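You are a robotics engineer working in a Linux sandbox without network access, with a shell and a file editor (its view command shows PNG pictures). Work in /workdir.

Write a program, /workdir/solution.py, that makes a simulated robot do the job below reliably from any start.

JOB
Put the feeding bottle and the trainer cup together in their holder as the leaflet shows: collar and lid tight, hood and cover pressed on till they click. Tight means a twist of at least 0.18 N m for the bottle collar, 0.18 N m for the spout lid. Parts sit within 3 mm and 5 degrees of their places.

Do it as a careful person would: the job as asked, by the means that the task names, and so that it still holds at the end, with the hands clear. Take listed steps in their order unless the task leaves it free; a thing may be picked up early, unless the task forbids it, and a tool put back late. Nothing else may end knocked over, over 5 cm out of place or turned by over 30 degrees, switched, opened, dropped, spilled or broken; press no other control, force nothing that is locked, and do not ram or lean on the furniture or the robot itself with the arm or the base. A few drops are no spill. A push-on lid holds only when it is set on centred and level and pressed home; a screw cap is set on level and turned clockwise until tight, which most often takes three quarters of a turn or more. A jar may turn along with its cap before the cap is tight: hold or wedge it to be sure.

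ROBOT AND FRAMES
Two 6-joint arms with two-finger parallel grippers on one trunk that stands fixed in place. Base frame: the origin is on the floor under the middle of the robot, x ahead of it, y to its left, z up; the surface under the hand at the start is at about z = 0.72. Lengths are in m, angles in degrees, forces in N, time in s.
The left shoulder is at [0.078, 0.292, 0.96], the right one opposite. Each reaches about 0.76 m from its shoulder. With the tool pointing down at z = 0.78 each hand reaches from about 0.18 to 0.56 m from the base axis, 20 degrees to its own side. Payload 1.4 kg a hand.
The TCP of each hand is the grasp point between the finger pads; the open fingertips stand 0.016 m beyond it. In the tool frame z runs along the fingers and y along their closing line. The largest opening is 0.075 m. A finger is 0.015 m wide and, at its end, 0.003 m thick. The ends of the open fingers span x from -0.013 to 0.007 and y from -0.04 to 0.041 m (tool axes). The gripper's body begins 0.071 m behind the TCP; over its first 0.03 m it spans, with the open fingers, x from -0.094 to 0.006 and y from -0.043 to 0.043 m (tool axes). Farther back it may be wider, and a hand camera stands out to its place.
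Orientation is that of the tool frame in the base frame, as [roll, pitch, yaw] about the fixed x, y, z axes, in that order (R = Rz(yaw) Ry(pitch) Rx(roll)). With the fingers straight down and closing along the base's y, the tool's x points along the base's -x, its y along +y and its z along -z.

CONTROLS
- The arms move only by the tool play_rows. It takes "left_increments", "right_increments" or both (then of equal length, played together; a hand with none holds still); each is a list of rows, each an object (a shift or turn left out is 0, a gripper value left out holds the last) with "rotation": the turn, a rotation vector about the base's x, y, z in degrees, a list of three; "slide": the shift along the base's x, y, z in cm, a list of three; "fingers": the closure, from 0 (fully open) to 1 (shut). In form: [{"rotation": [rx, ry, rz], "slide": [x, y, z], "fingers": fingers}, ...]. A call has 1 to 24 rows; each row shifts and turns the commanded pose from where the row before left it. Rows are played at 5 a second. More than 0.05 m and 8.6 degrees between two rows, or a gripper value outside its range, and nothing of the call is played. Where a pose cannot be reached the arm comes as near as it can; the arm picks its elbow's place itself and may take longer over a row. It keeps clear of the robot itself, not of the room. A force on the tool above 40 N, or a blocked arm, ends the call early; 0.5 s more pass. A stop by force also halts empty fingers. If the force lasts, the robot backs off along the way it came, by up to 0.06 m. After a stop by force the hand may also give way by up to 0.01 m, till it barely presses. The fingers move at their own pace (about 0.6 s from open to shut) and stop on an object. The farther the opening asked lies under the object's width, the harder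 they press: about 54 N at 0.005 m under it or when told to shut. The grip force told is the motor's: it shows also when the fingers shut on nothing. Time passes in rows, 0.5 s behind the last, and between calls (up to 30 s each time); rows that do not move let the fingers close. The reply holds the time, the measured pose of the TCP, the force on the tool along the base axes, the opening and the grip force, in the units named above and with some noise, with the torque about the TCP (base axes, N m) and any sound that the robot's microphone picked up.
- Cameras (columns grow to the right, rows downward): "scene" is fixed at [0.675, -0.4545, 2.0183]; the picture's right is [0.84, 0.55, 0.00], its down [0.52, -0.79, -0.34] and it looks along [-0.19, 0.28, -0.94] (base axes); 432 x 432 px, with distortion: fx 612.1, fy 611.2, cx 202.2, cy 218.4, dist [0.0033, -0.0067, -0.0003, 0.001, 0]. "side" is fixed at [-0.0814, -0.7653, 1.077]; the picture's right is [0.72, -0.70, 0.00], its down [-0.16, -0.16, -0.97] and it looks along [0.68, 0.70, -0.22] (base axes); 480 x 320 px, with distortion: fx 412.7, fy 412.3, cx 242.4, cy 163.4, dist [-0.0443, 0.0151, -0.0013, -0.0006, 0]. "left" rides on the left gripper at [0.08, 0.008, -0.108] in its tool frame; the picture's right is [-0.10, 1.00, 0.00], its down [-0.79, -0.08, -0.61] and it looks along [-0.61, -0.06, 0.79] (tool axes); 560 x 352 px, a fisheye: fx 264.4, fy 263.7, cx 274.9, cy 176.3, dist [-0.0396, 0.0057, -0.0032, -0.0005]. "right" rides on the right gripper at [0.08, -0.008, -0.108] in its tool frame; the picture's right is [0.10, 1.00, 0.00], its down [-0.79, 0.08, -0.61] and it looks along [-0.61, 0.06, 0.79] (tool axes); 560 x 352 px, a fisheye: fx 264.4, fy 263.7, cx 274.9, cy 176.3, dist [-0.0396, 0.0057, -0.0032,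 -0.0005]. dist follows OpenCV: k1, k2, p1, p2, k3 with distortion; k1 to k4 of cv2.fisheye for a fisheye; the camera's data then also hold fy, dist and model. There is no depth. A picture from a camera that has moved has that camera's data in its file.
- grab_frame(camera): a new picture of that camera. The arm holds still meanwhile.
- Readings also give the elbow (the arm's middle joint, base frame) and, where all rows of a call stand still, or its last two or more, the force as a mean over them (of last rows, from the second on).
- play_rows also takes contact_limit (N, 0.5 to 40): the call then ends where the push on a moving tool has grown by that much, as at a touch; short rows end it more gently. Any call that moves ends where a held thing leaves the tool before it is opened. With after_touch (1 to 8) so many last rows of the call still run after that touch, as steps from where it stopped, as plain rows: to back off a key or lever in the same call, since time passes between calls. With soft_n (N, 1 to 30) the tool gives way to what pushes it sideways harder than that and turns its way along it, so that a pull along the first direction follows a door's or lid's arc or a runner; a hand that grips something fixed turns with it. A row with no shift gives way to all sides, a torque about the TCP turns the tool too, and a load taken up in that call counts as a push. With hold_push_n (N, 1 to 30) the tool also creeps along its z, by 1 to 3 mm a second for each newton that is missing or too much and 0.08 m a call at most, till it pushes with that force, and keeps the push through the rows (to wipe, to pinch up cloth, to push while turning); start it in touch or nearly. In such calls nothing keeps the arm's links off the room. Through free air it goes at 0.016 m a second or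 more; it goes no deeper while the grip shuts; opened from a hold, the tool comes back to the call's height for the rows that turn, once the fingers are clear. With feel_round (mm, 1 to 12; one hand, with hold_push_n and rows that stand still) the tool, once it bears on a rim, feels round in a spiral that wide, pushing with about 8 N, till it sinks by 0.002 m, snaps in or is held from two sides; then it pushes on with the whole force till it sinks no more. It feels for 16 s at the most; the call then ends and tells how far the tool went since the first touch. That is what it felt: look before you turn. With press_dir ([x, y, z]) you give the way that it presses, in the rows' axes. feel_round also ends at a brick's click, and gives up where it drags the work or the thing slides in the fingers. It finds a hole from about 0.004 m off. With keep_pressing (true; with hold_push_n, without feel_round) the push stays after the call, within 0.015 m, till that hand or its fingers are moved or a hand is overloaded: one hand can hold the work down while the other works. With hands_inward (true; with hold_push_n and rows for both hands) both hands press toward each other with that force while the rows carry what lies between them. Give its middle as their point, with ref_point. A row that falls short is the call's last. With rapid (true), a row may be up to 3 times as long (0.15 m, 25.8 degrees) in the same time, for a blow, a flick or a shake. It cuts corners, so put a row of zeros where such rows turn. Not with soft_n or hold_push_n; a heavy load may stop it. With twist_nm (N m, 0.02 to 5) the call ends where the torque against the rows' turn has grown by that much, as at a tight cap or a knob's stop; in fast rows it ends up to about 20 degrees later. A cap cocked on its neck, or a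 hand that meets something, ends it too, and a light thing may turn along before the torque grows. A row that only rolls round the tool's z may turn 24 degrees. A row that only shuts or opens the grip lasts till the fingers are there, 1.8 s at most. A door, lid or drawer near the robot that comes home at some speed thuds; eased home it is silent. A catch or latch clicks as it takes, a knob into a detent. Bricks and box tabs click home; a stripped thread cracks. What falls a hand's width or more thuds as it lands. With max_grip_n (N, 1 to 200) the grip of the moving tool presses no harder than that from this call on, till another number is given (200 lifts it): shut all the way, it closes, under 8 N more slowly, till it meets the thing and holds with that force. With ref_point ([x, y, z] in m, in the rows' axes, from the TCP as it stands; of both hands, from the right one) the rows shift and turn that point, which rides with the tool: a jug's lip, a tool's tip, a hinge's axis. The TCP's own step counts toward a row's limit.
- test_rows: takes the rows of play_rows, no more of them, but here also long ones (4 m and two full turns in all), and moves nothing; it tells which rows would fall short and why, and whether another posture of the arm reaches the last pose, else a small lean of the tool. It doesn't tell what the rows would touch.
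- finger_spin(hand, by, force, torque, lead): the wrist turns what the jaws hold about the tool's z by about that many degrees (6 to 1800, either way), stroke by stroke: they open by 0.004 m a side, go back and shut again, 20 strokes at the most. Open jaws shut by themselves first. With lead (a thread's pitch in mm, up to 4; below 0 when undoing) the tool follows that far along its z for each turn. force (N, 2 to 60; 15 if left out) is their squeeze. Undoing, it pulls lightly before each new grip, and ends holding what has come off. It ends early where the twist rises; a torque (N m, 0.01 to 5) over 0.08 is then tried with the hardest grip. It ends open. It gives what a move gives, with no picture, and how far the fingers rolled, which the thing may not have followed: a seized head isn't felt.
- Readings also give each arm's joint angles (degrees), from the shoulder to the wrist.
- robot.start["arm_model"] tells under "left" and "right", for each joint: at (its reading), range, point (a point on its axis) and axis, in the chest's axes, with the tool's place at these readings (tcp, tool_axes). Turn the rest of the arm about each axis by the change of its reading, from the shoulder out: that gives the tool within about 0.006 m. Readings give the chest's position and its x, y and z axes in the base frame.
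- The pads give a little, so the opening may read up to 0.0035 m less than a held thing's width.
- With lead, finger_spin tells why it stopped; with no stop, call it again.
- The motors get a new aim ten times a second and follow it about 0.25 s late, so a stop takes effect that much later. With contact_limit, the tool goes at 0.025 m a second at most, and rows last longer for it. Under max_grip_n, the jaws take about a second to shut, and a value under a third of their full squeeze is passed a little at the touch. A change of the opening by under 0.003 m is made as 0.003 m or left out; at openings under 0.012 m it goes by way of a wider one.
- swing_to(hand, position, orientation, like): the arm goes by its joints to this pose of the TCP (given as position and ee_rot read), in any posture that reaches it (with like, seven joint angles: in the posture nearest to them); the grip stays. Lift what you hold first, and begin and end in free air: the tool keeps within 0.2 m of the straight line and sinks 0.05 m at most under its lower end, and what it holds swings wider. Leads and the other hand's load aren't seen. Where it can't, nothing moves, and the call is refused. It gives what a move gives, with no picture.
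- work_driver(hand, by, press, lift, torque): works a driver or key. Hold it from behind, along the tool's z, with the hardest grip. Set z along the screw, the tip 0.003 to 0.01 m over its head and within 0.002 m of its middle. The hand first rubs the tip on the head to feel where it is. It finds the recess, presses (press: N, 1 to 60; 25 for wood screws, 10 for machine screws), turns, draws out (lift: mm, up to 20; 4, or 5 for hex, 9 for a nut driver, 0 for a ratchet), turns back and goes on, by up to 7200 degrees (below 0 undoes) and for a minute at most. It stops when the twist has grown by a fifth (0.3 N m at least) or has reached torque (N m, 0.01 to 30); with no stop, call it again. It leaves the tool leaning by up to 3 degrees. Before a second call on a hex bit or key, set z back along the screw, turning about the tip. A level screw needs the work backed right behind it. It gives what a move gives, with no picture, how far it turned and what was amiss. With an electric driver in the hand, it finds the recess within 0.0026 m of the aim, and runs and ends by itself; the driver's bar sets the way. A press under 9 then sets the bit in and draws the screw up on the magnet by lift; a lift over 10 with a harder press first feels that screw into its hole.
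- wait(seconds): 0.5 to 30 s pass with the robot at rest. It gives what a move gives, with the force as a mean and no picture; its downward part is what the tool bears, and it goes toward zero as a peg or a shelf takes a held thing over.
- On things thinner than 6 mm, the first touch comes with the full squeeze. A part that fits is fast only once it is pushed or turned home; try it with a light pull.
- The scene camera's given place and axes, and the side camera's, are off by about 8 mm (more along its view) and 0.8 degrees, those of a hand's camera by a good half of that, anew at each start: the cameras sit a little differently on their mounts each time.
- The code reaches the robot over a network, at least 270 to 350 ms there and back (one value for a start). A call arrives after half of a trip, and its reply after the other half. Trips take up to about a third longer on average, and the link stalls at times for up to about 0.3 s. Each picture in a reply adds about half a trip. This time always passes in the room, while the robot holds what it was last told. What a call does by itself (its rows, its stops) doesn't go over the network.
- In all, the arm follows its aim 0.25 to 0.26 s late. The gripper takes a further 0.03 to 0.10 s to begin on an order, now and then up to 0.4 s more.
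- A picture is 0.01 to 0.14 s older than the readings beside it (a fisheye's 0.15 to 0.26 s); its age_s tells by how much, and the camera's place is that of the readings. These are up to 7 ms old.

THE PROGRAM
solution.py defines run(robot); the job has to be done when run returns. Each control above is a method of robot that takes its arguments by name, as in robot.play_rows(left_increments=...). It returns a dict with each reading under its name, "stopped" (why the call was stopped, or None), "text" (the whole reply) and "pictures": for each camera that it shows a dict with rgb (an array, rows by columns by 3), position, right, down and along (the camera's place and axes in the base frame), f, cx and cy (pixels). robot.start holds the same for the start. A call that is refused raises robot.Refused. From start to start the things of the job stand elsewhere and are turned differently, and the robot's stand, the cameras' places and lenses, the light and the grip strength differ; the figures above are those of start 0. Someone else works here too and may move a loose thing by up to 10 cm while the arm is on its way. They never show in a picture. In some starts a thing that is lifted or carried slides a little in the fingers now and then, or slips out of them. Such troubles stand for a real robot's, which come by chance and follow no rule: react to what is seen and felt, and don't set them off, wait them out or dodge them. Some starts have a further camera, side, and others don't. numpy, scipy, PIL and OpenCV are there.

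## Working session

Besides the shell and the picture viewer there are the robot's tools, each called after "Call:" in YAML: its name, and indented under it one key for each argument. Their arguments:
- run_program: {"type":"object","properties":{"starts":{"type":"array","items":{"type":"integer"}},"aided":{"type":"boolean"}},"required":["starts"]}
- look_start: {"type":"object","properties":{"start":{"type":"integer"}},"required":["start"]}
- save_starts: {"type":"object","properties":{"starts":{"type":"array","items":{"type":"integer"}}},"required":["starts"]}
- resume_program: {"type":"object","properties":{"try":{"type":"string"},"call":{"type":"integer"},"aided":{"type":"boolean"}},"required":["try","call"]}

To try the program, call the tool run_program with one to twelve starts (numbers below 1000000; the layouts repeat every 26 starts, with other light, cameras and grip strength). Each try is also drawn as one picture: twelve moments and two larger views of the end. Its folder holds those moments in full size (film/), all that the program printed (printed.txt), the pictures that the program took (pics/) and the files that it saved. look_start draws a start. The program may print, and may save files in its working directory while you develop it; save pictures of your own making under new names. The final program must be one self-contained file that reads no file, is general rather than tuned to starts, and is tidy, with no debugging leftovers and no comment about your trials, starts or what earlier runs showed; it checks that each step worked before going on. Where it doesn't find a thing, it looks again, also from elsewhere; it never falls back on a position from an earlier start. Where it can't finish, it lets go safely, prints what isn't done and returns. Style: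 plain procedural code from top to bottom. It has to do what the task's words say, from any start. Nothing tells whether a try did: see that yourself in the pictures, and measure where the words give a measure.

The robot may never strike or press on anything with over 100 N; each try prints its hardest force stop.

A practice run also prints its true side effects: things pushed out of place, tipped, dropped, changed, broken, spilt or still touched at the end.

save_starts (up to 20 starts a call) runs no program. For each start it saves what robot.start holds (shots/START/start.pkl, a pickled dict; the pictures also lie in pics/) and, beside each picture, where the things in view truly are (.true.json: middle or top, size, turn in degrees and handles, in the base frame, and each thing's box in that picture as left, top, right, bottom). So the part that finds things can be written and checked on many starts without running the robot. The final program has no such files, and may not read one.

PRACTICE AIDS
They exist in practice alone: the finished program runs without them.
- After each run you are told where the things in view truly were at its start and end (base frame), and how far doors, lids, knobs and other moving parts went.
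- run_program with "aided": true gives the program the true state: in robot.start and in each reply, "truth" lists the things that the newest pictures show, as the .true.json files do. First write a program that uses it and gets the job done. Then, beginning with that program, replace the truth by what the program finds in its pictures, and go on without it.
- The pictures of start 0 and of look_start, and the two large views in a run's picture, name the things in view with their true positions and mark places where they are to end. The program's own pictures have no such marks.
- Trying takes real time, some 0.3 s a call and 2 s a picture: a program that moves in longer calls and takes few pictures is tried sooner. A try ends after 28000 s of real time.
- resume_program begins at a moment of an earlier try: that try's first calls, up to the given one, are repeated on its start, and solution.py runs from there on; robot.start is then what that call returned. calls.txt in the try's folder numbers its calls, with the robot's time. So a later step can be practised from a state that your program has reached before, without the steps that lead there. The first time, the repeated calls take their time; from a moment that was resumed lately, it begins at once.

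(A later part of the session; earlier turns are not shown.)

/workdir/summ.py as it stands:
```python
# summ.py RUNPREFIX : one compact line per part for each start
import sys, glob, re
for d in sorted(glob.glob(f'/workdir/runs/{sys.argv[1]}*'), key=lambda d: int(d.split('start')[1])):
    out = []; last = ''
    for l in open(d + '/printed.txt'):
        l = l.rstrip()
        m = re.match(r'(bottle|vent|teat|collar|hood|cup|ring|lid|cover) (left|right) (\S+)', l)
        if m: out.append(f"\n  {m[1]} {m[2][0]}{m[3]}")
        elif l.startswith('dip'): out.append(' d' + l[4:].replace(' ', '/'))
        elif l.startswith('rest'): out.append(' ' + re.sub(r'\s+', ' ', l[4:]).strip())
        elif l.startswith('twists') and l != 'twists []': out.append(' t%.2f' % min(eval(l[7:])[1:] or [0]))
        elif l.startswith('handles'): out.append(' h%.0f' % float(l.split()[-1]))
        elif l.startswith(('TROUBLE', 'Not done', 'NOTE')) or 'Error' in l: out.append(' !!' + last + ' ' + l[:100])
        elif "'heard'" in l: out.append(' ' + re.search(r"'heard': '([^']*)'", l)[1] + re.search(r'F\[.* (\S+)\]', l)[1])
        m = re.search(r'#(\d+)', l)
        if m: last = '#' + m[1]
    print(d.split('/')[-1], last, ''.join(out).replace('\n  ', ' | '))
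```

Call:
run_program:
  starts: [1,2,4,5,6,8,9,10,12,13]
  aided: true

```text
start 1: the program ran to its end; ended at 170 s after 117 calls; force stops 0; side effects: fb teat is still touched; picture: runs/021_start1/film.png
truly, at the start (base frame, m): feeding bottle middle [0.534, 0.168, 0.789], turned -90.0 degrees; vent tube middle [0.554, 0.05, 0.77], turned -90.0 degrees; bottle teat middle [0.432, 0.165, 0.746], turned -90.0 degrees; trainer cup middle [0.538, -0.115, 0.77], turned -90.0 degrees; handle ring middle [0.532, -0.277, 0.744], turned -9.0 degrees; bottle collar middle [0.432, 0.248, 0.737], turned -90.0 degrees; bottle hood middle [0.534, 0.252, 0.747], turned -90.0 degrees; spout lid middle [0.432, -0.128, 0.749], turned -90.0 degrees; spout cover middle [0.414, -0.215, 0.742], turned -90.0 degrees; screwdriver middle [0.58, -0.468, 0.731], turned 84.0 degrees; twin holder middle [0.452, 0.02, 0.736], turned -90.0 degrees; drying tray middle [0.482, 0.02, 0.752], turned -90.0 degrees; cabinet top panel middle [0.234, -0.815, 0.74], turned -94.0 degrees
truly, at the end (base frame, m): feeding bottle middle [0.451, 0.071, 0.794], turned -105.0 degrees; vent tube middle [0.451, 0.071, 0.825], turned -75.0 degrees; bottle teat middle [0.432, 0.166, 0.746], turned -90.0 degrees; trainer cup middle [0.538, -0.115, 0.77], turned -90.0 degrees; handle ring middle [0.532, -0.277, 0.744], turned -9.0 degrees; bottle collar middle [0.432, 0.248, 0.737], turned -90.0 degrees; bottle hood middle [0.534, 0.252, 0.747], turned -90.0 degrees; spout lid middle [0.432, -0.128, 0.749], turned -90.0 degrees; spout cover middle [0.414, -0.215, 0.742], turned -90.0 degrees; twin holder middle [0.452, 0.02, 0.736], turned -90.0 degrees; drying tray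 middle [0.482, 0.02, 0.752], turned -90.0 degrees; microfibre cloth middle [0.765, 0.17, 0.726], its own corners [[0.659, 0.209, 0.723], [0.681, 0.073, 0.732], [0.786, 0.239, 0.728], [0.846, 0.269, 0.724]], 62% lying open; screwdriver middle [0.58, -0.468, 0.731], turned 84.0 degrees; screwdriver middle [0.618, 0.451, 0.733], turned 42.0 degrees; left teal door pivot pin middle [0.554, 0.547, 0.733], slid to -0.0 (shut 0.0, open 0.008); leaflet middle [0.713, -0.212, 0.853], turned -91.0 degrees
truly, parts that move: right pink door pivot pin slides from 0 (shut) to 8 (open) mm: -0 at the start, -0 to -0 on the way, -0 at the end; left teal door handle screw turns from 0 (shut) to 720 (open) degrees: -0 at the start, -0 to -0 on the way, -0 at the end; left teal door pivot pin slides from 0 (shut) to 8 (open) mm: -0 at the start, -0 to -0 on the way, -0 at the end; left pink door pivot pin slides from 0 (shut) to 8 (open) mm: -0 at the start, -0 to -0 on the way, -0 at the end; left orange cabinet door turns from 0 (shut) to 150 (open) degrees: 0 at the start, 0 to 0 on the way, 0 at the end; loose left panel upper front barb slides from 0 (shut) to 4 (open) mm: -0 at the start, -0 to -0 on the way, -0 at the end; loose right panel upper rear barb slides from 0 (shut) to 4 (open) mm: -0 at the start, -0 to -0 on the way, -0 at the end; left orange door handle screw turns from 0 (shut) to 720 (open) degrees: 0 at the start, 0 to 0 on the way, 0 at the end

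start 2: the program ran to its end; ended at 965 s after 619 calls; force stops 0; side effects: fb cover is still touched; fb lid is still touched; picture: runs/021_start2/film.png
truly, at the start (base frame, m): feeding bottle middle [0.534, 0.268, 0.789], turned -90.0 degrees; vent tube middle [0.554, 0.15, 0.77], turned -90.0 degrees; bottle teat middle [0.432, 0.265, 0.746], turned -90.0 degrees; trainer cup middle [0.538, -0.015, 0.77], turned -90.0 degrees; handle ring middle [0.522, -0.108, 0.759], turned 0.0 degrees; bottle collar middle [0.432, 0.348, 0.737], turned -90.0 degrees; bottle hood middle [0.534, 0.352, 0.747], turned -90.0 degrees; spout lid middle [0.432, -0.028, 0.749], turned -90.0 degrees; spout cover middle [0.414, -0.115, 0.742], turned -90.0 degrees; screwdriver middle [0.58, -0.369, 0.731], turned 84.0 degrees; right pink door pivot pin middle [0.408, 0.799, 0.866], slid to -0.0 (shut 0.0, open 0.008); cabinet top panel middle [0.234, -0.715, 0.74], turned -94.0 degrees
truly, at the end (base frame, m): feeding bottle middle [0.457, 0.173, 0.794], turned 124.0 degrees; vent tube middle [0.457, 0.173, 0.825], turned -174.0 degrees; bottle teat middle [0.456, 0.173, 0.882], turned 125.0 degrees; trainer cup middle [0.468, 0.075, 0.781], turned 15.0 degrees; handle ring middle [0.468, 0.076, 0.783], turned 109.0 degrees; bottle collar middle [0.457, 0.173, 0.859], turned -126.0 degrees; bottle hood middle [0.457, 0.173, 0.888], turned -111.0 degrees; spout lid middle [0.488, 0.085, 0.828], turned 160.0 degrees; spout cover middle [0.433, 0.03, 0.769], turned -62.0 degrees; drying tray middle [0.483, 0.12, 0.752], turned -90.0 degrees; twin holder middle [0.455, 0.121, 0.736], turned -91.0 degrees; leaflet middle [0.715, -0.114, 0.853],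 turned -92.0 degrees; microfibre cloth middle [0.765, 0.27, 0.726], its own corners [[0.659, 0.309, 0.723], [0.681, 0.172, 0.732], [0.786, 0.339, 0.728], [0.846, 0.369, 0.724]], 62% lying open; screwdriver middle [0.58, -0.369, 0.731], turned 84.0 degrees
truly, parts that move: right pink door pivot pin slides from 0 (shut) to 8 (open) mm: -0 at the start, -0 to -0 on the way, -0 at the end; left teal door pivot pin slides from 0 (shut) to 8 (open) mm: -0 at the start, -0 to -0 on the way, -0 at the end; left teal door handle screw turns from 0 (shut) to 720 (open) degrees: -0 at the start, -0 to -0 on the way, -0 at the end; left pink door pivot pin slides from 0 (shut) to 8 (open) mm: -0 at the start, -0 to -0 on the way, -0 at the end; left orange cabinet door turns from 0 (shut) to 150 (open) degrees: 0 at the start, 0 to 0 on the way, 0 at the end; left orange door handle screw turns from 0 (shut) to 720 (open) degrees: 0 at the start, 0 to 0 on the way, 0 at the end; right orange cabinet door turns from 0 (shut) to 150 (open) degrees: 0 at the start, 0 to 0 on the way, 0 at the end

start 4: the program ran to its end; ended at 1087 s after 731 calls; force stops 0; side effects: none; picture: runs/021_start4/film.png
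truly, at the start (base frame, m): feeding bottle middle [0.534, 0.118, 0.789], turned -90.0 degrees; vent tube middle [0.554, 0.0, 0.77], turned -90.0 degrees; bottle teat middle [0.432, 0.115, 0.746], turned -90.0 degrees; trainer cup middle [0.538, -0.165, 0.77], turned -90.0 degrees; handle ring middle [0.522, -0.258, 0.759], turned 0.0 degrees; bottle collar middle [0.432, 0.198, 0.737], turned -90.0 degrees; bottle hood middle [0.534, 0.202, 0.747], turned -90.0 degrees; spout lid middle [0.432, -0.178, 0.749], turned -90.0 degrees; spout cover middle [0.414, -0.265, 0.742], turned -90.0 degrees; twin holder middle [0.452, -0.03, 0.736], turned -90.0 degrees; drying tray middle [0.482, -0.03, 0.752], turned -90.0 degrees; left teal door pivot pin middle [0.554, 0.497, 0.733], slid to -0.0 (shut 0.0, open 0.008); leaflet middle [0.72, -0.236, 0.853], turned -90.0 degrees; loose right pink cabinet door middle [0.592, 0.677, 0.855], turned 132.0 degrees; screwdriver middle [0.618, 0.401, 0.733], turned 42.0 degrees; screwdriver middle [0.58, -0.519, 0.731], turned 84.0 degrees
truly, at the end (base frame, m): feeding bottle middle [0.456, 0.021, 0.794], turned -12.0 degrees; vent tube middle [0.456, 0.021, 0.825], turned 1.0 degrees; bottle teat middle [0.456, 0.021, 0.882], turned -25.0 degrees; trainer cup middle [0.455, -0.084, 0.775], turned 168.0 degrees; handle ring middle [0.455, -0.084, 0.777], turned -90.0 degrees; bottle collar middle [0.456, 0.021, 0.859], turned 95.0 degrees; bottle hood middle [0.456, 0.021, 0.888], turned -104.0 degrees; spout lid middle [0.455, -0.084, 0.826], turned -60.0 degrees; spout cover middle [0.455, -0.084, 0.841], turned -75.0 degrees; screwdriver middle [0.58, -0.519, 0.731], turned 84.0 degrees; screwdriver middle [0.618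, 0.401, 0.733], turned 42.0 degrees; left teal door pivot pin middle [0.554, 0.497, 0.733], slid to -0.0 (shut 0.0, open 0.008); twin holder middle [0.455, -0.031, 0.736], turned -91.0 degrees; drying tray middle [0.482, -0.03, 0.752], turned -90.0 degrees; leaflet middle [0.72, -0.236, 0.853], turned -90.0 degrees; loose right pink cabinet door middle [0.592, 0.677, 0.855], turned 132.0 degrees
truly, parts that move: left teal door pivot pin slides from 0 (shut) to 8 (open) mm: -0 at the start, -0 to -0 on the way, -0 at the end; right pink door handle screw turns from 0 (shut) to 720 (open) degrees: 0 at the start, 0 to 0 on the way, 0 at the end; right pink door pivot pin slides from 0 (shut) to 8 (open) mm: -0 at the start, -0 to -0 on the way, -0 at the end; right teal door pivot pin slides from 0 (shut) to 8 (open) mm: -0 at the start, -0 to -0 on the way, -0 at the end; left teal door handle screw turns from 0 (shut) to 720 (open) degrees: -0 at the start, -0 to -0 on the way, -0 at the end; left pink door pivot pin slides from 0 (shut) to 8 (open) mm: -0 at the start, -0 to -0 on the way, -0 at the end; left orange cabinet door turns from 0 (shut) to 150 (open) degrees: 0 at the start, 0 to 0 on the way, 0 at the end; left orange door handle screw turns from 0 (shut) to 720 (open) degrees: 0 at the start, 0 to 0 on the way, 0 at the end

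start 5: the program ran to its end; ended at 172 s after 119 calls; force stops 0; side effects: fb teat is still touched; picture: runs/021_start5/film.png
truly, at the start (base frame, m): feeding bottle middle [0.534, 0.218, 0.789], turned -90.0 degrees; vent tube middle [0.554, 0.1, 0.77], turned -90.0 degrees; bottle teat middle [0.432, 0.215, 0.746], turned -90.0 degrees; trainer cup middle [0.538, -0.065, 0.77], turned -90.0 degrees; handle ring middle [0.356, -0.024, 0.744], turned 84.0 degrees; bottle collar middle [0.432, 0.298, 0.737], turned -90.0 degrees; bottle hood middle [0.534, 0.302, 0.747], turned -90.0 degrees; spout lid middle [0.432, -0.078, 0.749], turned -90.0 degrees; spout cover middle [0.414, -0.165, 0.742], turned -90.0 degrees; twin holder middle [0.452, 0.07, 0.736], turned -90.0 degrees; drying tray middle [0.482, 0.07, 0.752], turned -90.0 degrees; leaflet middle [0.713, -0.16, 0.853], turned -88.0 degrees; screwdriver middle [0.618, 0.501, 0.733], turned 42.0 degrees; screwdriver middle [0.58, -0.419, 0.731], turned 84.0 degrees; left teal door pivot pin middle [0.554, 0.597, 0.733], slid to -0.0 (shut 0.0, open 0.008)
truly, at the end (base frame, m): feeding bottle middle [0.452, 0.122, 0.794], turned -104.0 degrees; vent tube middle [0.452, 0.122, 0.825], turned -75.0 degrees; bottle teat middle [0.432, 0.215, 0.746], turned -90.0 degrees; trainer cup middle [0.538, -0.065, 0.77], turned -90.0 degrees; handle ring middle [0.356, -0.024, 0.744], turned 84.0 degrees; bottle collar middle [0.432, 0.298, 0.737], turned -90.0 degrees; bottle hood middle [0.534, 0.302, 0.747], turned -90.0 degrees; spout lid middle [0.432, -0.078, 0.749], turned -90.0 degrees; spout cover middle [0.414, -0.165, 0.742], turned -90.0 degrees; twin holder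 middle [0.452, 0.07, 0.736], turned -90.0 degrees; drying tray middle [0.482, 0.07, 0.752], turned -90.0 degrees; screwdriver middle [0.58, -0.419, 0.731], turned 84.0 degrees; microfibre cloth middle [0.765, 0.22, 0.726], its own corners [[0.659, 0.259, 0.723], [0.681, 0.122, 0.732], [0.786, 0.289, 0.728], [0.846, 0.319, 0.724]], 62% lying open; screwdriver middle [0.618, 0.501, 0.733], turned 42.0 degrees; left teal door pivot pin middle [0.554, 0.597, 0.733], slid to -0.0 (shut 0.0, open 0.008); leaflet middle [0.713, -0.16, 0.853], turned -88.0 degrees
truly, parts that move: left teal door pivot pin slides from 0 (shut) to 8 (open) mm: -0 at the start, -0 to -0 on the way, -0 at the end; left pink door pivot pin slides from 0 (shut) to 8 (open) mm: -0 at the start, -0 to -0 on the way, -0 at the end; left teal door handle screw turns from 0 (shut) to 720 (open) degrees: -0 at the start, -0 to -0 on the way, -0 at the end; left orange cabinet door turns from 0 (shut) to 150 (open) degrees: 0 at the start, 0 to 0 on the way, 0 at the end; right orange cabinet door turns from 0 (shut) to 150 (open) degrees: 0 at the start, 0 to 0 on the way, 0 at the end; left orange door handle screw turns from 0 (shut) to 720 (open) degrees: 0 at the start, 0 to 0 on the way, 0 at the end

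start 6: the program ran to its end; ended at 96 s after 62 calls; force stops 0; side effects: none; picture: runs/021_start6/film.png
truly, at the start (base frame, m): feeding bottle middle [0.584, 0.168, 0.789], turned -90.0 degrees; vent tube middle [0.604, 0.05, 0.77], turned -90.0 degrees; bottle teat middle [0.482, 0.165, 0.746], turned -90.0 degrees; trainer cup middle [0.588, -0.115, 0.77], turned -90.0 degrees; handle ring middle [0.572, -0.208, 0.759], turned 0.0 degrees; bottle collar middle [0.482, 0.248, 0.737], turned -90.0 degrees; bottle hood middle [0.584, 0.252, 0.747], turned -90.0 degrees; spout lid middle [0.482, -0.128, 0.749], turned -90.0 degrees; spout cover middle [0.464, -0.215, 0.742], turned -90.0 degrees; screwdriver middle [0.63, -0.468, 0.731], turned 84.0 degrees; cabinet top panel middle [0.284, -0.815, 0.74], turned -94.0 degrees; left teal door pivot pin middle [0.604, 0.547, 0.733], slid to -0.0 (shut 0.0, open 0.008)
truly, at the end (base frame, m): feeding bottle middle [0.503, 0.071, 0.794], turned -105.0 degrees; vent tube middle [0.604, 0.05, 0.77], turned -90.0 degrees; bottle teat middle [0.482, 0.165, 0.746], turned -90.0 degrees; trainer cup middle [0.588, -0.115, 0.77], turned -90.0 degrees; handle ring middle [0.572, -0.208, 0.759], turned 0.0 degrees; bottle collar middle [0.482, 0.248, 0.737], turned -90.0 degrees; bottle hood middle [0.584, 0.252, 0.747], turned -90.0 degrees; spout lid middle [0.482, -0.128, 0.749], turned -90.0 degrees; spout cover middle [0.464, -0.215, 0.742], turned -90.0 degrees; twin holder middle [0.502, 0.02, 0.736], turned -90.0 degrees; drying tray middle [0.532, 0.02, 0.752], turned -90.0 degrees; microfibre cloth middle [0.815, 0.17, 0.726], its own corners [[0.709, 0.209, 0.723], [0.731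, 0.073, 0.732], [0.836, 0.239, 0.728], [0.896, 0.269, 0.724]], 62% lying open; leaflet middle [0.761, -0.199, 0.853], turned -89.0 degrees
truly, parts that move: left teal door pivot pin slides from 0 (shut) to 8 (open) mm: -0 at the start, -0 to -0 on the way, -0 at the end; left teal door handle screw turns from 0 (shut) to 720 (open) degrees: -0 at the start, -0 to -0 on the way, -0 at the end; left pink door pivot pin slides from 0 (shut) to 8 (open) mm: -0 at the start, -0 to -0 on the way, -0 at the end; left orange cabinet door turns from 0 (shut) to 150 (open) degrees: 0 at the start, 0 to 0 on the way, 0 at the end

start 8: the program ran to its end; ended at 185 s after 128 calls; force stops 0; side effects: fb teat is still touched; picture: runs/021_start8/film.png
truly, at the start (base frame, m): feeding bottle middle [0.534, 0.218, 0.789], turned -90.0 degrees; vent tube middle [0.554, 0.1, 0.77], turned -90.0 degrees; bottle teat middle [0.432, 0.215, 0.746], turned -90.0 degrees; trainer cup middle [0.538, -0.065, 0.77], turned -90.0 degrees; handle ring middle [0.522, -0.158, 0.759], turned 0.0 degrees; bottle collar middle [0.432, 0.298, 0.737], turned -90.0 degrees; bottle hood middle [0.534, 0.302, 0.747], turned -90.0 degrees; spout lid middle [0.432, -0.078, 0.749], turned -90.0 degrees; spout cover middle [0.414, -0.165, 0.742], turned -90.0 degrees; screwdriver middle [0.58, -0.418, 0.731], turned 84.0 degrees; twin holder middle [0.452, 0.07, 0.736], turned -90.0 degrees; drying tray middle [0.482, 0.07, 0.752], turned -90.0 degrees; cabinet top panel middle [0.234, -0.765, 0.74], turned -94.0 degrees
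truly, at the end (base frame, m): feeding bottle middle [0.452, 0.122, 0.794], turned -105.0 degrees; vent tube middle [0.452, 0.122, 0.825], turned -75.0 degrees; bottle teat middle [0.432, 0.216, 0.746], turned -90.0 degrees; trainer cup middle [0.538, -0.065, 0.77], turned -90.0 degrees; handle ring middle [0.522, -0.158, 0.759], turned 0.0 degrees; bottle collar middle [0.432, 0.298, 0.737], turned -90.0 degrees; bottle hood middle [0.534, 0.302, 0.747], turned -90.0 degrees; spout lid middle [0.432, -0.078, 0.749], turned -90.0 degrees; spout cover middle [0.414, -0.165, 0.742], turned -90.0 degrees; twin holder middle [0.452, 0.07, 0.736], turned -90.0 degrees; drying tray middle [0.482, 0.07, 0.752], turned -90.0 degrees; screwdriver middle [0.58, -0.418, 0.731], turned 84.0 degrees; microfibre cloth middle [0.765, 0.22, 0.726], its own corners [[0.659, 0.259, 0.723], [0.681, 0.123, 0.732], [0.786, 0.289, 0.728], [0.846, 0.319, 0.724]], 62% lying open; screwdriver middle [0.618, 0.501, 0.733], turned 42.0 degrees; left teal door pivot pin middle [0.554, 0.597, 0.733], slid to -0.0 (shut 0.0, open 0.008); leaflet middle [0.715, -0.161, 0.853], turned -89.0 degrees
truly, parts that move: right pink door handle screw turns from 0 (shut) to 720 (open) degrees: 0 at the start, 0 to 0 on the way, 0 at the end; left teal door pivot pin slides from 0 (shut) to 8 (open) mm: -0 at the start, -0 to -0 on the way, -0 at the end; left teal door handle screw turns from 0 (shut) to 720 (open) degrees: -0 at the start, -0 to -0 on the way, -0 at the end; left pink door pivot pin slides from 0 (shut) to 8 (open) mm: -0 at the start, -0 to -0 on the way, -0 at the end; left orange cabinet door turns from 0 (shut) to 150 (open) degrees: 0 at the start, 0 to 0 on the way, 0 at the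 end; loose left panel upper front barb slides from 0 (shut) to 4 (open) mm: -0 at the start, -0 to -0 on the way, -0 at the end; loose right panel upper rear barb slides from 0 (shut) to 4 (open) mm: -0 at the start, -0 to -0 on the way, -0 at the end; left orange door handle screw turns from 0 (shut) to 720 (open) degrees: 0 at the start, 0 to 0 on the way, 0 at the end

start 9: the program ran to its end; ended at 180 s after 121 calls; force stops 0; side effects: fb teat is still touched; picture: runs/021_start9/film.png
truly, at the start (base frame, m): feeding bottle middle [0.534, 0.068, 0.789], turned -90.0 degrees; vent tube middle [0.554, -0.05, 0.77], turned -90.0 degrees; bottle teat middle [0.432, 0.065, 0.746], turned -90.0 degrees; trainer cup middle [0.538, -0.215, 0.77], turned -90.0 degrees; handle ring middle [0.522, -0.308, 0.759], turned 0.0 degrees; bottle collar middle [0.432, 0.148, 0.737], turned -90.0 degrees; bottle hood middle [0.534, 0.152, 0.747], turned -90.0 degrees; spout lid middle [0.432, -0.228, 0.749], turned -90.0 degrees; spout cover middle [0.414, -0.315, 0.742], turned -90.0 degrees; twin holder middle [0.452, -0.08, 0.736], turned -90.0 degrees; drying tray middle [0.482, -0.08, 0.752], turned -90.0 degrees; leaflet middle [0.71, -0.317, 0.853], turned -89.0 degrees; screwdriver middle [0.618, 0.351, 0.733], turned 42.0 degrees
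truly, at the end (base frame, m): feeding bottle middle [0.453, -0.029, 0.794], turned -105.0 degrees; vent tube middle [0.453, -0.028, 0.825], turned -90.0 degrees; bottle teat middle [0.432, 0.065, 0.746], turned -90.0 degrees; trainer cup middle [0.538, -0.215, 0.77], turned -90.0 degrees; handle ring middle [0.522, -0.308, 0.759], turned 0.0 degrees; bottle collar middle [0.432, 0.148, 0.737], turned -90.0 degrees; bottle hood middle [0.534, 0.152, 0.747], turned -90.0 degrees; spout lid middle [0.432, -0.228, 0.749], turned -90.0 degrees; spout cover middle [0.414, -0.315, 0.742], turned -90.0 degrees; twin holder middle [0.452, -0.08, 0.736], turned -90.0 degrees; drying tray middle [0.482, -0.08, 0.752], turned -90.0 degrees; screwdriver middle [0.58, -0.569, 0.731], turned 84.0 degrees; microfibre cloth middle [0.765, 0.07, 0.726], its own corners [[0.659, 0.109, 0.723], [0.681, -0.028, 0.732], [0.786, 0.139, 0.728], [0.846, 0.169, 0.724]], 62% lying open; screwdriver middle [0.618, 0.351, 0.733], turned 42.0 degrees; left teal door pivot pin middle [0.554, 0.447, 0.733], slid to -0.0 (shut 0.0, open 0.008); leaflet middle [0.71, -0.317, 0.853], turned -89.0 degrees
truly, parts that move: right pink door handle screw turns from 0 (shut) to 720 (open) degrees: 0 at the start, 0 to 0 on the way, 0 at the end; right pink door pivot pin slides from 0 (shut) to 8 (open) mm: -0 at the start, -0 to -0 on the way, -0 at the end; right teal door pivot pin slides from 0 (shut) to 8 (open) mm: -0 at the start, -0 to -0 on the way, -0 at the end; left teal door pivot pin slides from 0 (shut) to 8 (open) mm: -0 at the start, -0 to -0 on the way, -0 at the end; left pink door pivot pin slides from 0 (shut) to 8 (open) mm: -0 at the start, -0 to -0 on the way, -0 at the end;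 left orange cabinet door turns from 0 (shut) to 150 (open) degrees: 0 at the start, 0 to 0 on the way, 0 at the end; loose left panel upper front barb slides from 0 (shut) to 4 (open) mm: -0 at the start, -0 to -0 on the way, -0 at the end; loose right panel upper rear barb slides from 0 (shut) to 4 (open) mm: -0 at the start, -0 to -0 on the way, -0 at the end

start 10: the program ran to its end; ended at 266 s after 190 calls; force stops 0; side effects: fb collar is still touched; picture: runs/021_start10/film.png
truly, at the start (base frame, m): feeding bottle middle [0.534, 0.118, 0.789], turned -90.0 degrees; vent tube middle [0.554, 0.0, 0.77], turned -90.0 degrees; bottle teat middle [0.432, 0.115, 0.746], turned -90.0 degrees; trainer cup middle [0.538, -0.165, 0.77], turned -90.0 degrees; handle ring middle [0.522, -0.258, 0.759], turned 0.0 degrees; bottle collar middle [0.432, 0.198, 0.737], turned -90.0 degrees; bottle hood middle [0.534, 0.202, 0.747], turned -90.0 degrees; spout lid middle [0.432, -0.178, 0.749], turned -90.0 degrees; spout cover middle [0.414, -0.265, 0.742], turned -90.0 degrees; right pink door pivot pin middle [0.408, 0.649, 0.866], slid to -0.0 (shut 0.0, open 0.008); right pink door handle screw middle [0.441, 0.633, 0.884], turned to 0.0 degrees (shut 0.0, open 720.0); screwdriver middle [0.58, -0.519, 0.731], turned 84.0 degrees; cabinet top panel middle [0.234, -0.865, 0.74], turned -94.0 degrees; screwdriver middle [0.618, 0.401, 0.733], turned 42.0 degrees; loose right pink cabinet door middle [0.592, 0.677, 0.855], turned 132.0 degrees
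truly, at the end (base frame, m): feeding bottle middle [0.452, 0.022, 0.794], turned -105.0 degrees; vent tube middle [0.452, 0.022, 0.826], turned -90.0 degrees; bottle teat middle [0.453, 0.021, 0.882], turned -121.0 degrees; trainer cup middle [0.538, -0.165, 0.77], turned -90.0 degrees; handle ring middle [0.522, -0.258, 0.759], turned 0.0 degrees; bottle collar middle [0.453, 0.021, 0.869], turned -105.0 degrees; bottle hood middle [0.534, 0.202, 0.747], turned -90.0 degrees; spout lid middle [0.432, -0.178, 0.749], turned -90.0 degrees; spout cover middle [0.414, -0.265, 0.742], turned -90.0 degrees; twin holder middle [0.452, -0.03, 0.736], turned -90.0 degrees; drying tray middle [0.482, -0.03, 0.752], turned -90.0 degrees; microfibre cloth middle [0.765, 0.12, 0.726], its own corners [[0.659, 0.159, 0.723], [0.681, 0.022, 0.732], [0.786, 0.189, 0.728], [0.846, 0.219, 0.724]], 62% lying open; leaflet middle [0.715, -0.246, 0.853], turned -91.0 degrees
truly, parts that move: right pink door pivot pin slides from 0 (shut) to 8 (open) mm: -0 at the start, -0 to -0 on the way, -0 at the end; right pink door handle screw turns from 0 (shut) to 720 (open) degrees: 0 at the start, 0 to 0 on the way, 0 at the end; left teal door pivot pin slides from 0 (shut) to 8 (open) mm: -0 at the start, -0 to -0 on the way, -0 at the end; left teal door handle screw turns from 0 (shut) to 720 (open) degrees: -0 at the start, -0 to -0 on the way, -0 at the end; left pink door pivot pin slides from 0 (shut) to 8 (open) mm: -0 at the start, -0 to -0 on the way, -0 at the end; left orange cabinet door turns from 0 (shut) to 150 (open) degrees: 0 at the start, 0 to 0 on the way, 0 at the end; loose left panel upper front barb slides from 0 (shut) to 4 (open) mm: -0 at the start, -0 to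 -0 on the way, -0 at the end; loose right panel upper rear barb slides from 0 (shut) to 4 (open) mm: -0 at the start, -0 to -0 on the way, -0 at the end

start 12: the program ran to its end; ended at 1100 s after 710 calls; force stops 0; side effects: none; picture: runs/021_start12/film.png
truly, at the start (base frame, m): feeding bottle middle [0.584, 0.168, 0.789], turned -90.0 degrees; vent tube middle [0.604, 0.05, 0.77], turned -90.0 degrees; bottle teat middle [0.482, 0.165, 0.746], turned -90.0 degrees; trainer cup middle [0.588, -0.115, 0.77], turned -90.0 degrees; handle ring middle [0.572, -0.208, 0.759], turned 0.0 degrees; bottle collar middle [0.482, 0.248, 0.737], turned -90.0 degrees; bottle hood middle [0.584, 0.252, 0.747], turned -90.0 degrees; spout lid middle [0.482, -0.128, 0.749], turned -90.0 degrees; spout cover middle [0.464, -0.215, 0.742], turned -90.0 degrees; twin holder middle [0.502, 0.02, 0.736], turned -90.0 degrees; drying tray middle [0.532, 0.02, 0.752], turned -90.0 degrees; leaflet middle [0.77, -0.208, 0.853], turned -92.0 degrees; screwdriver middle [0.63, -0.469, 0.731], turned 84.0 degrees
truly, at the end (base frame, m): feeding bottle middle [0.501, 0.066, 0.794], turned -2.0 degrees; vent tube middle [0.502, 0.067, 0.825], turned 41.0 degrees; bottle teat middle [0.502, 0.067, 0.882], turned -26.0 degrees; trainer cup middle [0.497, -0.038, 0.775], turned 166.0 degrees; handle ring middle [0.497, -0.038, 0.777], turned -91.0 degrees; bottle collar middle [0.501, 0.066, 0.859], turned 105.0 degrees; bottle hood middle [0.501, 0.066, 0.888], turned -123.0 degrees; spout lid middle [0.497, -0.038, 0.826], turned -24.0 degrees; spout cover middle [0.497, -0.038, 0.841], turned -59.0 degrees; screwdriver middle [0.63, -0.469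, 0.731], turned 84.0 degrees; right pink door handle screw middle [0.491, 0.683, 0.884], turned to 0.0 degrees (shut 0.0, open 720.0); right pink door pivot pin middle [0.458, 0.699, 0.866], slid to -0.0 (shut 0.0, open 0.008); screwdriver middle [0.668, 0.451, 0.733], turned 42.0 degrees; twin holder middle [0.499, 0.015, 0.736], turned -92.0 degrees
truly, parts that move: right pink door handle screw turns from 0 (shut) to 720 (open) degrees: 0 at the start, 0 to 0 on the way, 0 at the end; right pink door pivot pin slides from 0 (shut) to 8 (open) mm: -0 at the start, -0 to -0 on the way, -0 at the end; left teal door pivot pin slides from 0 (shut) to 8 (open) mm: -0 at the start, -0 to -0 on the way, -0 at the end; left teal door handle screw turns from 0 (shut) to 720 (open) degrees: -0 at the start, -0 to -0 on the way, -0 at the end; left pink door pivot pin slides from 0 (shut) to 8 (open) mm: -0 at the start, -0 to -0 on the way, -0 at the end; left orange cabinet door turns from 0 (shut) to 150 (open) degrees: 0 at the start, 0 to 0 on the way, 0 at the end; loose left panel upper front barb slides from 0 (shut) to 4 (open) mm: -0 at the start, -0 to -0 on the way, -0 at the end; loose right panel upper rear barb slides from 0 (shut) to 4 (open) mm: -0 at the start, -0 to -0 on the way, -0 at the end

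start 13: the program ran to its end; ended at 175 s after 117 calls; force stops 0; side effects: fb teat is still touched; picture: runs/021_start13/film.png
truly, at the start (base frame, m): feeding bottle middle [0.534, 0.218, 0.789], turned -90.0 degrees; vent tube middle [0.554, 0.1, 0.77], turned -90.0 degrees; bottle teat middle [0.432, 0.215, 0.746], turned -90.0 degrees; trainer cup middle [0.538, -0.065, 0.77], turned -90.0 degrees; handle ring middle [0.522, -0.158, 0.759], turned 0.0 degrees; bottle collar middle [0.432, 0.298, 0.737], turned -90.0 degrees; bottle hood middle [0.534, 0.302, 0.747], turned -90.0 degrees; spout lid middle [0.432, -0.078, 0.749], turned -90.0 degrees; spout cover middle [0.414, -0.165, 0.742], turned -90.0 degrees; screwdriver middle [0.58, -0.419, 0.731], turned 84.0 degrees; twin holder middle [0.452, 0.07, 0.736], turned -90.0 degrees; drying tray middle [0.482, 0.07, 0.752], turned -90.0 degrees; screwdriver middle [0.618, 0.501, 0.733], turned 42.0 degrees; cabinet top panel middle [0.234, -0.765, 0.74], turned -94.0 degrees; microfibre cloth middle [0.765, 0.22, 0.726], its own corners [[0.659, 0.259, 0.723], [0.681, 0.122, 0.732], [0.786, 0.289, 0.728], [0.846, 0.319, 0.724]], 62% lying open
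truly, at the end (base frame, m): feeding bottle middle [0.452, 0.121, 0.794], turned -106.0 degrees; vent tube middle [0.453, 0.121, 0.825], turned -75.0 degrees; bottle teat middle [0.432, 0.215, 0.746], turned -90.0 degrees; trainer cup middle [0.538, -0.065, 0.77], turned -90.0 degrees; handle ring middle [0.522, -0.158, 0.759], turned 0.0 degrees; bottle collar middle [0.432, 0.298, 0.737], turned -90.0 degrees; bottle hood middle [0.534, 0.302, 0.747], turned -90.0 degrees; spout lid middle [0.432, -0.078, 0.749], turned -90.0 degrees; spout cover middle [0.414, -0.165, 0.742], turned -90.0 degrees; twin holder middle [0.452, 0.07, 0.736], turned -90.0 degrees; drying tray middle [0.482, 0.07, 0.752], turned -90.0 degrees; screwdriver middle [0.58, -0.419, 0.731], turned 84.0 degrees; microfibre cloth middle [0.765, 0.22, 0.726], its own corners [[0.659, 0.259, 0.723], [0.681, 0.122, 0.732], [0.786, 0.289, 0.728], [0.846, 0.319, 0.724]], 62% lying open; screwdriver middle [0.618, 0.501, 0.733], turned 42.0 degrees; left teal door pivot pin middle [0.554, 0.597, 0.733], slid to -0.0 (shut 0.0, open 0.008); leaflet middle [0.705, -0.151, 0.853], turned -90.0 degrees
truly, parts that move: right teal door handle screw turns from 0 (shut) to 720 (open) degrees: 0 at the start, 0 to 0 on the way, 0 at the end; left teal door pivot pin slides from 0 (shut) to 8 (open) mm: -0 at the start, -0 to -0 on the way, -0 at the end; left teal door handle screw turns from 0 (shut) to 720 (open) degrees: -0 at the start, -0 to -0 on the way, -0 at the end; left pink door pivot pin slides from 0 (shut) to 8 (open) mm: -0 at the start, -0 to -0 on the way, -0 at the end; left orange cabinet door turns from 0 (shut) to 150 (open) degrees: 0 at the start, 0 to 0 on the way, 0 at the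 end; loose left panel upper front barb slides from 0 (shut) to 4 (open) mm: -0 at the start, -0 to -0 on the way, -0 at the end; right orange cabinet door turns from 0 (shut) to 150 (open) degrees: 0 at the start, 0 to 0 on the way, 0 at the end; left orange door handle screw turns from 0 (shut) to 720 (open) degrees: 0 at the start, 0 to 0 on the way, 0 at the end
```

```bash
cd /workdir && ls && wc -l src/*.py && python3 summ.py 021 2>&1 | head -120
```

```text
base.py
build.py
bundle.py
cam0.py
dev.py
devlib.py
ffit.py
kfit.py
kin.py
mont.py
off.py
pics
probe1.py
probe2.py
runs
s1.py
s2.py
s3.py
shapes0.py
shots
show.py
solution.py
src
start0
summ.py
sysid.py
sysid2.py
t1.py
t2.py
t3.py
t4.py
t5.py
t_col.py
t_dbg.py
t_find.py
t_log.py
tmp
trace.txt
x1.py
x10.py
x11.py
x12.py
x2.py
x3.py
x4.py
x5.py
x6.py
x7.py
x8.py
x9.py
  190 src/a_geom.py
   77 src/b_shapes.py
  112 src/c_edges.py
  417 src/d_belief.py
  211 src/e_motion.py
  356 src/f_job.py
 1363 total
021_start1 #117  | bottle l22 d-6.4/2.2 [ 0.6 -0.1 0.1] | vent l38 d-5.1/0.4 [1.4 0.2 0.8] | teat l22 !!#117 TROUBLE the left hand was stopped: stopped in row 3 (left hand): the held thing left the tool; the c
021_start2 #619  | bottle l22 d-7.5/1.7 [ 1. -0.1 0.1] | vent l30 d-4.0/0.4 [0.9 0.4 0.4] | teat l22 d-4.9/6.0 d-6.3/1.0 [1. 0. 0.2] | collar l22 d-6.3/1.0 t0.04 t0.03 t0.04 t0.07 t0.37 [ 0.8 -3.3 1.2] | hood l22 d-6.0/0.6 snap23.7 [ 0.4 -1.8 1. ] | cup r30 d-3.6/0.9 [ 0.3 -0.2 0.1] | ring r30 d-5.2/0.1 [ 0.4 -1.4 0.2] | lid r30 d-4.5/0.2 t0.03 t0.03 t0.03 t0.15 t0.45 h78 h1 [ 1.2 -6.4 0.4] | cover r22 d-6.8/4.7 !!#619 TROUBLE the right hand was stopped: stopped in row 3 (right hand): the arm was blocked (hand on some
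Traceback (most recent call last):
  File "/workdir/summ.py", line 14, in <module>
    elif "'heard'" in l: out.append(' ' + re.search(r"'heard': '([^']*)'", l)[1] + re.search(r'F\[.* (\S+)\]', l)[1])
                                                                                   ~~~~~~~~~~~~~~~~~~~~~~~~~~~~~~^^^
TypeError: 'NoneType' object is not subscriptable
```

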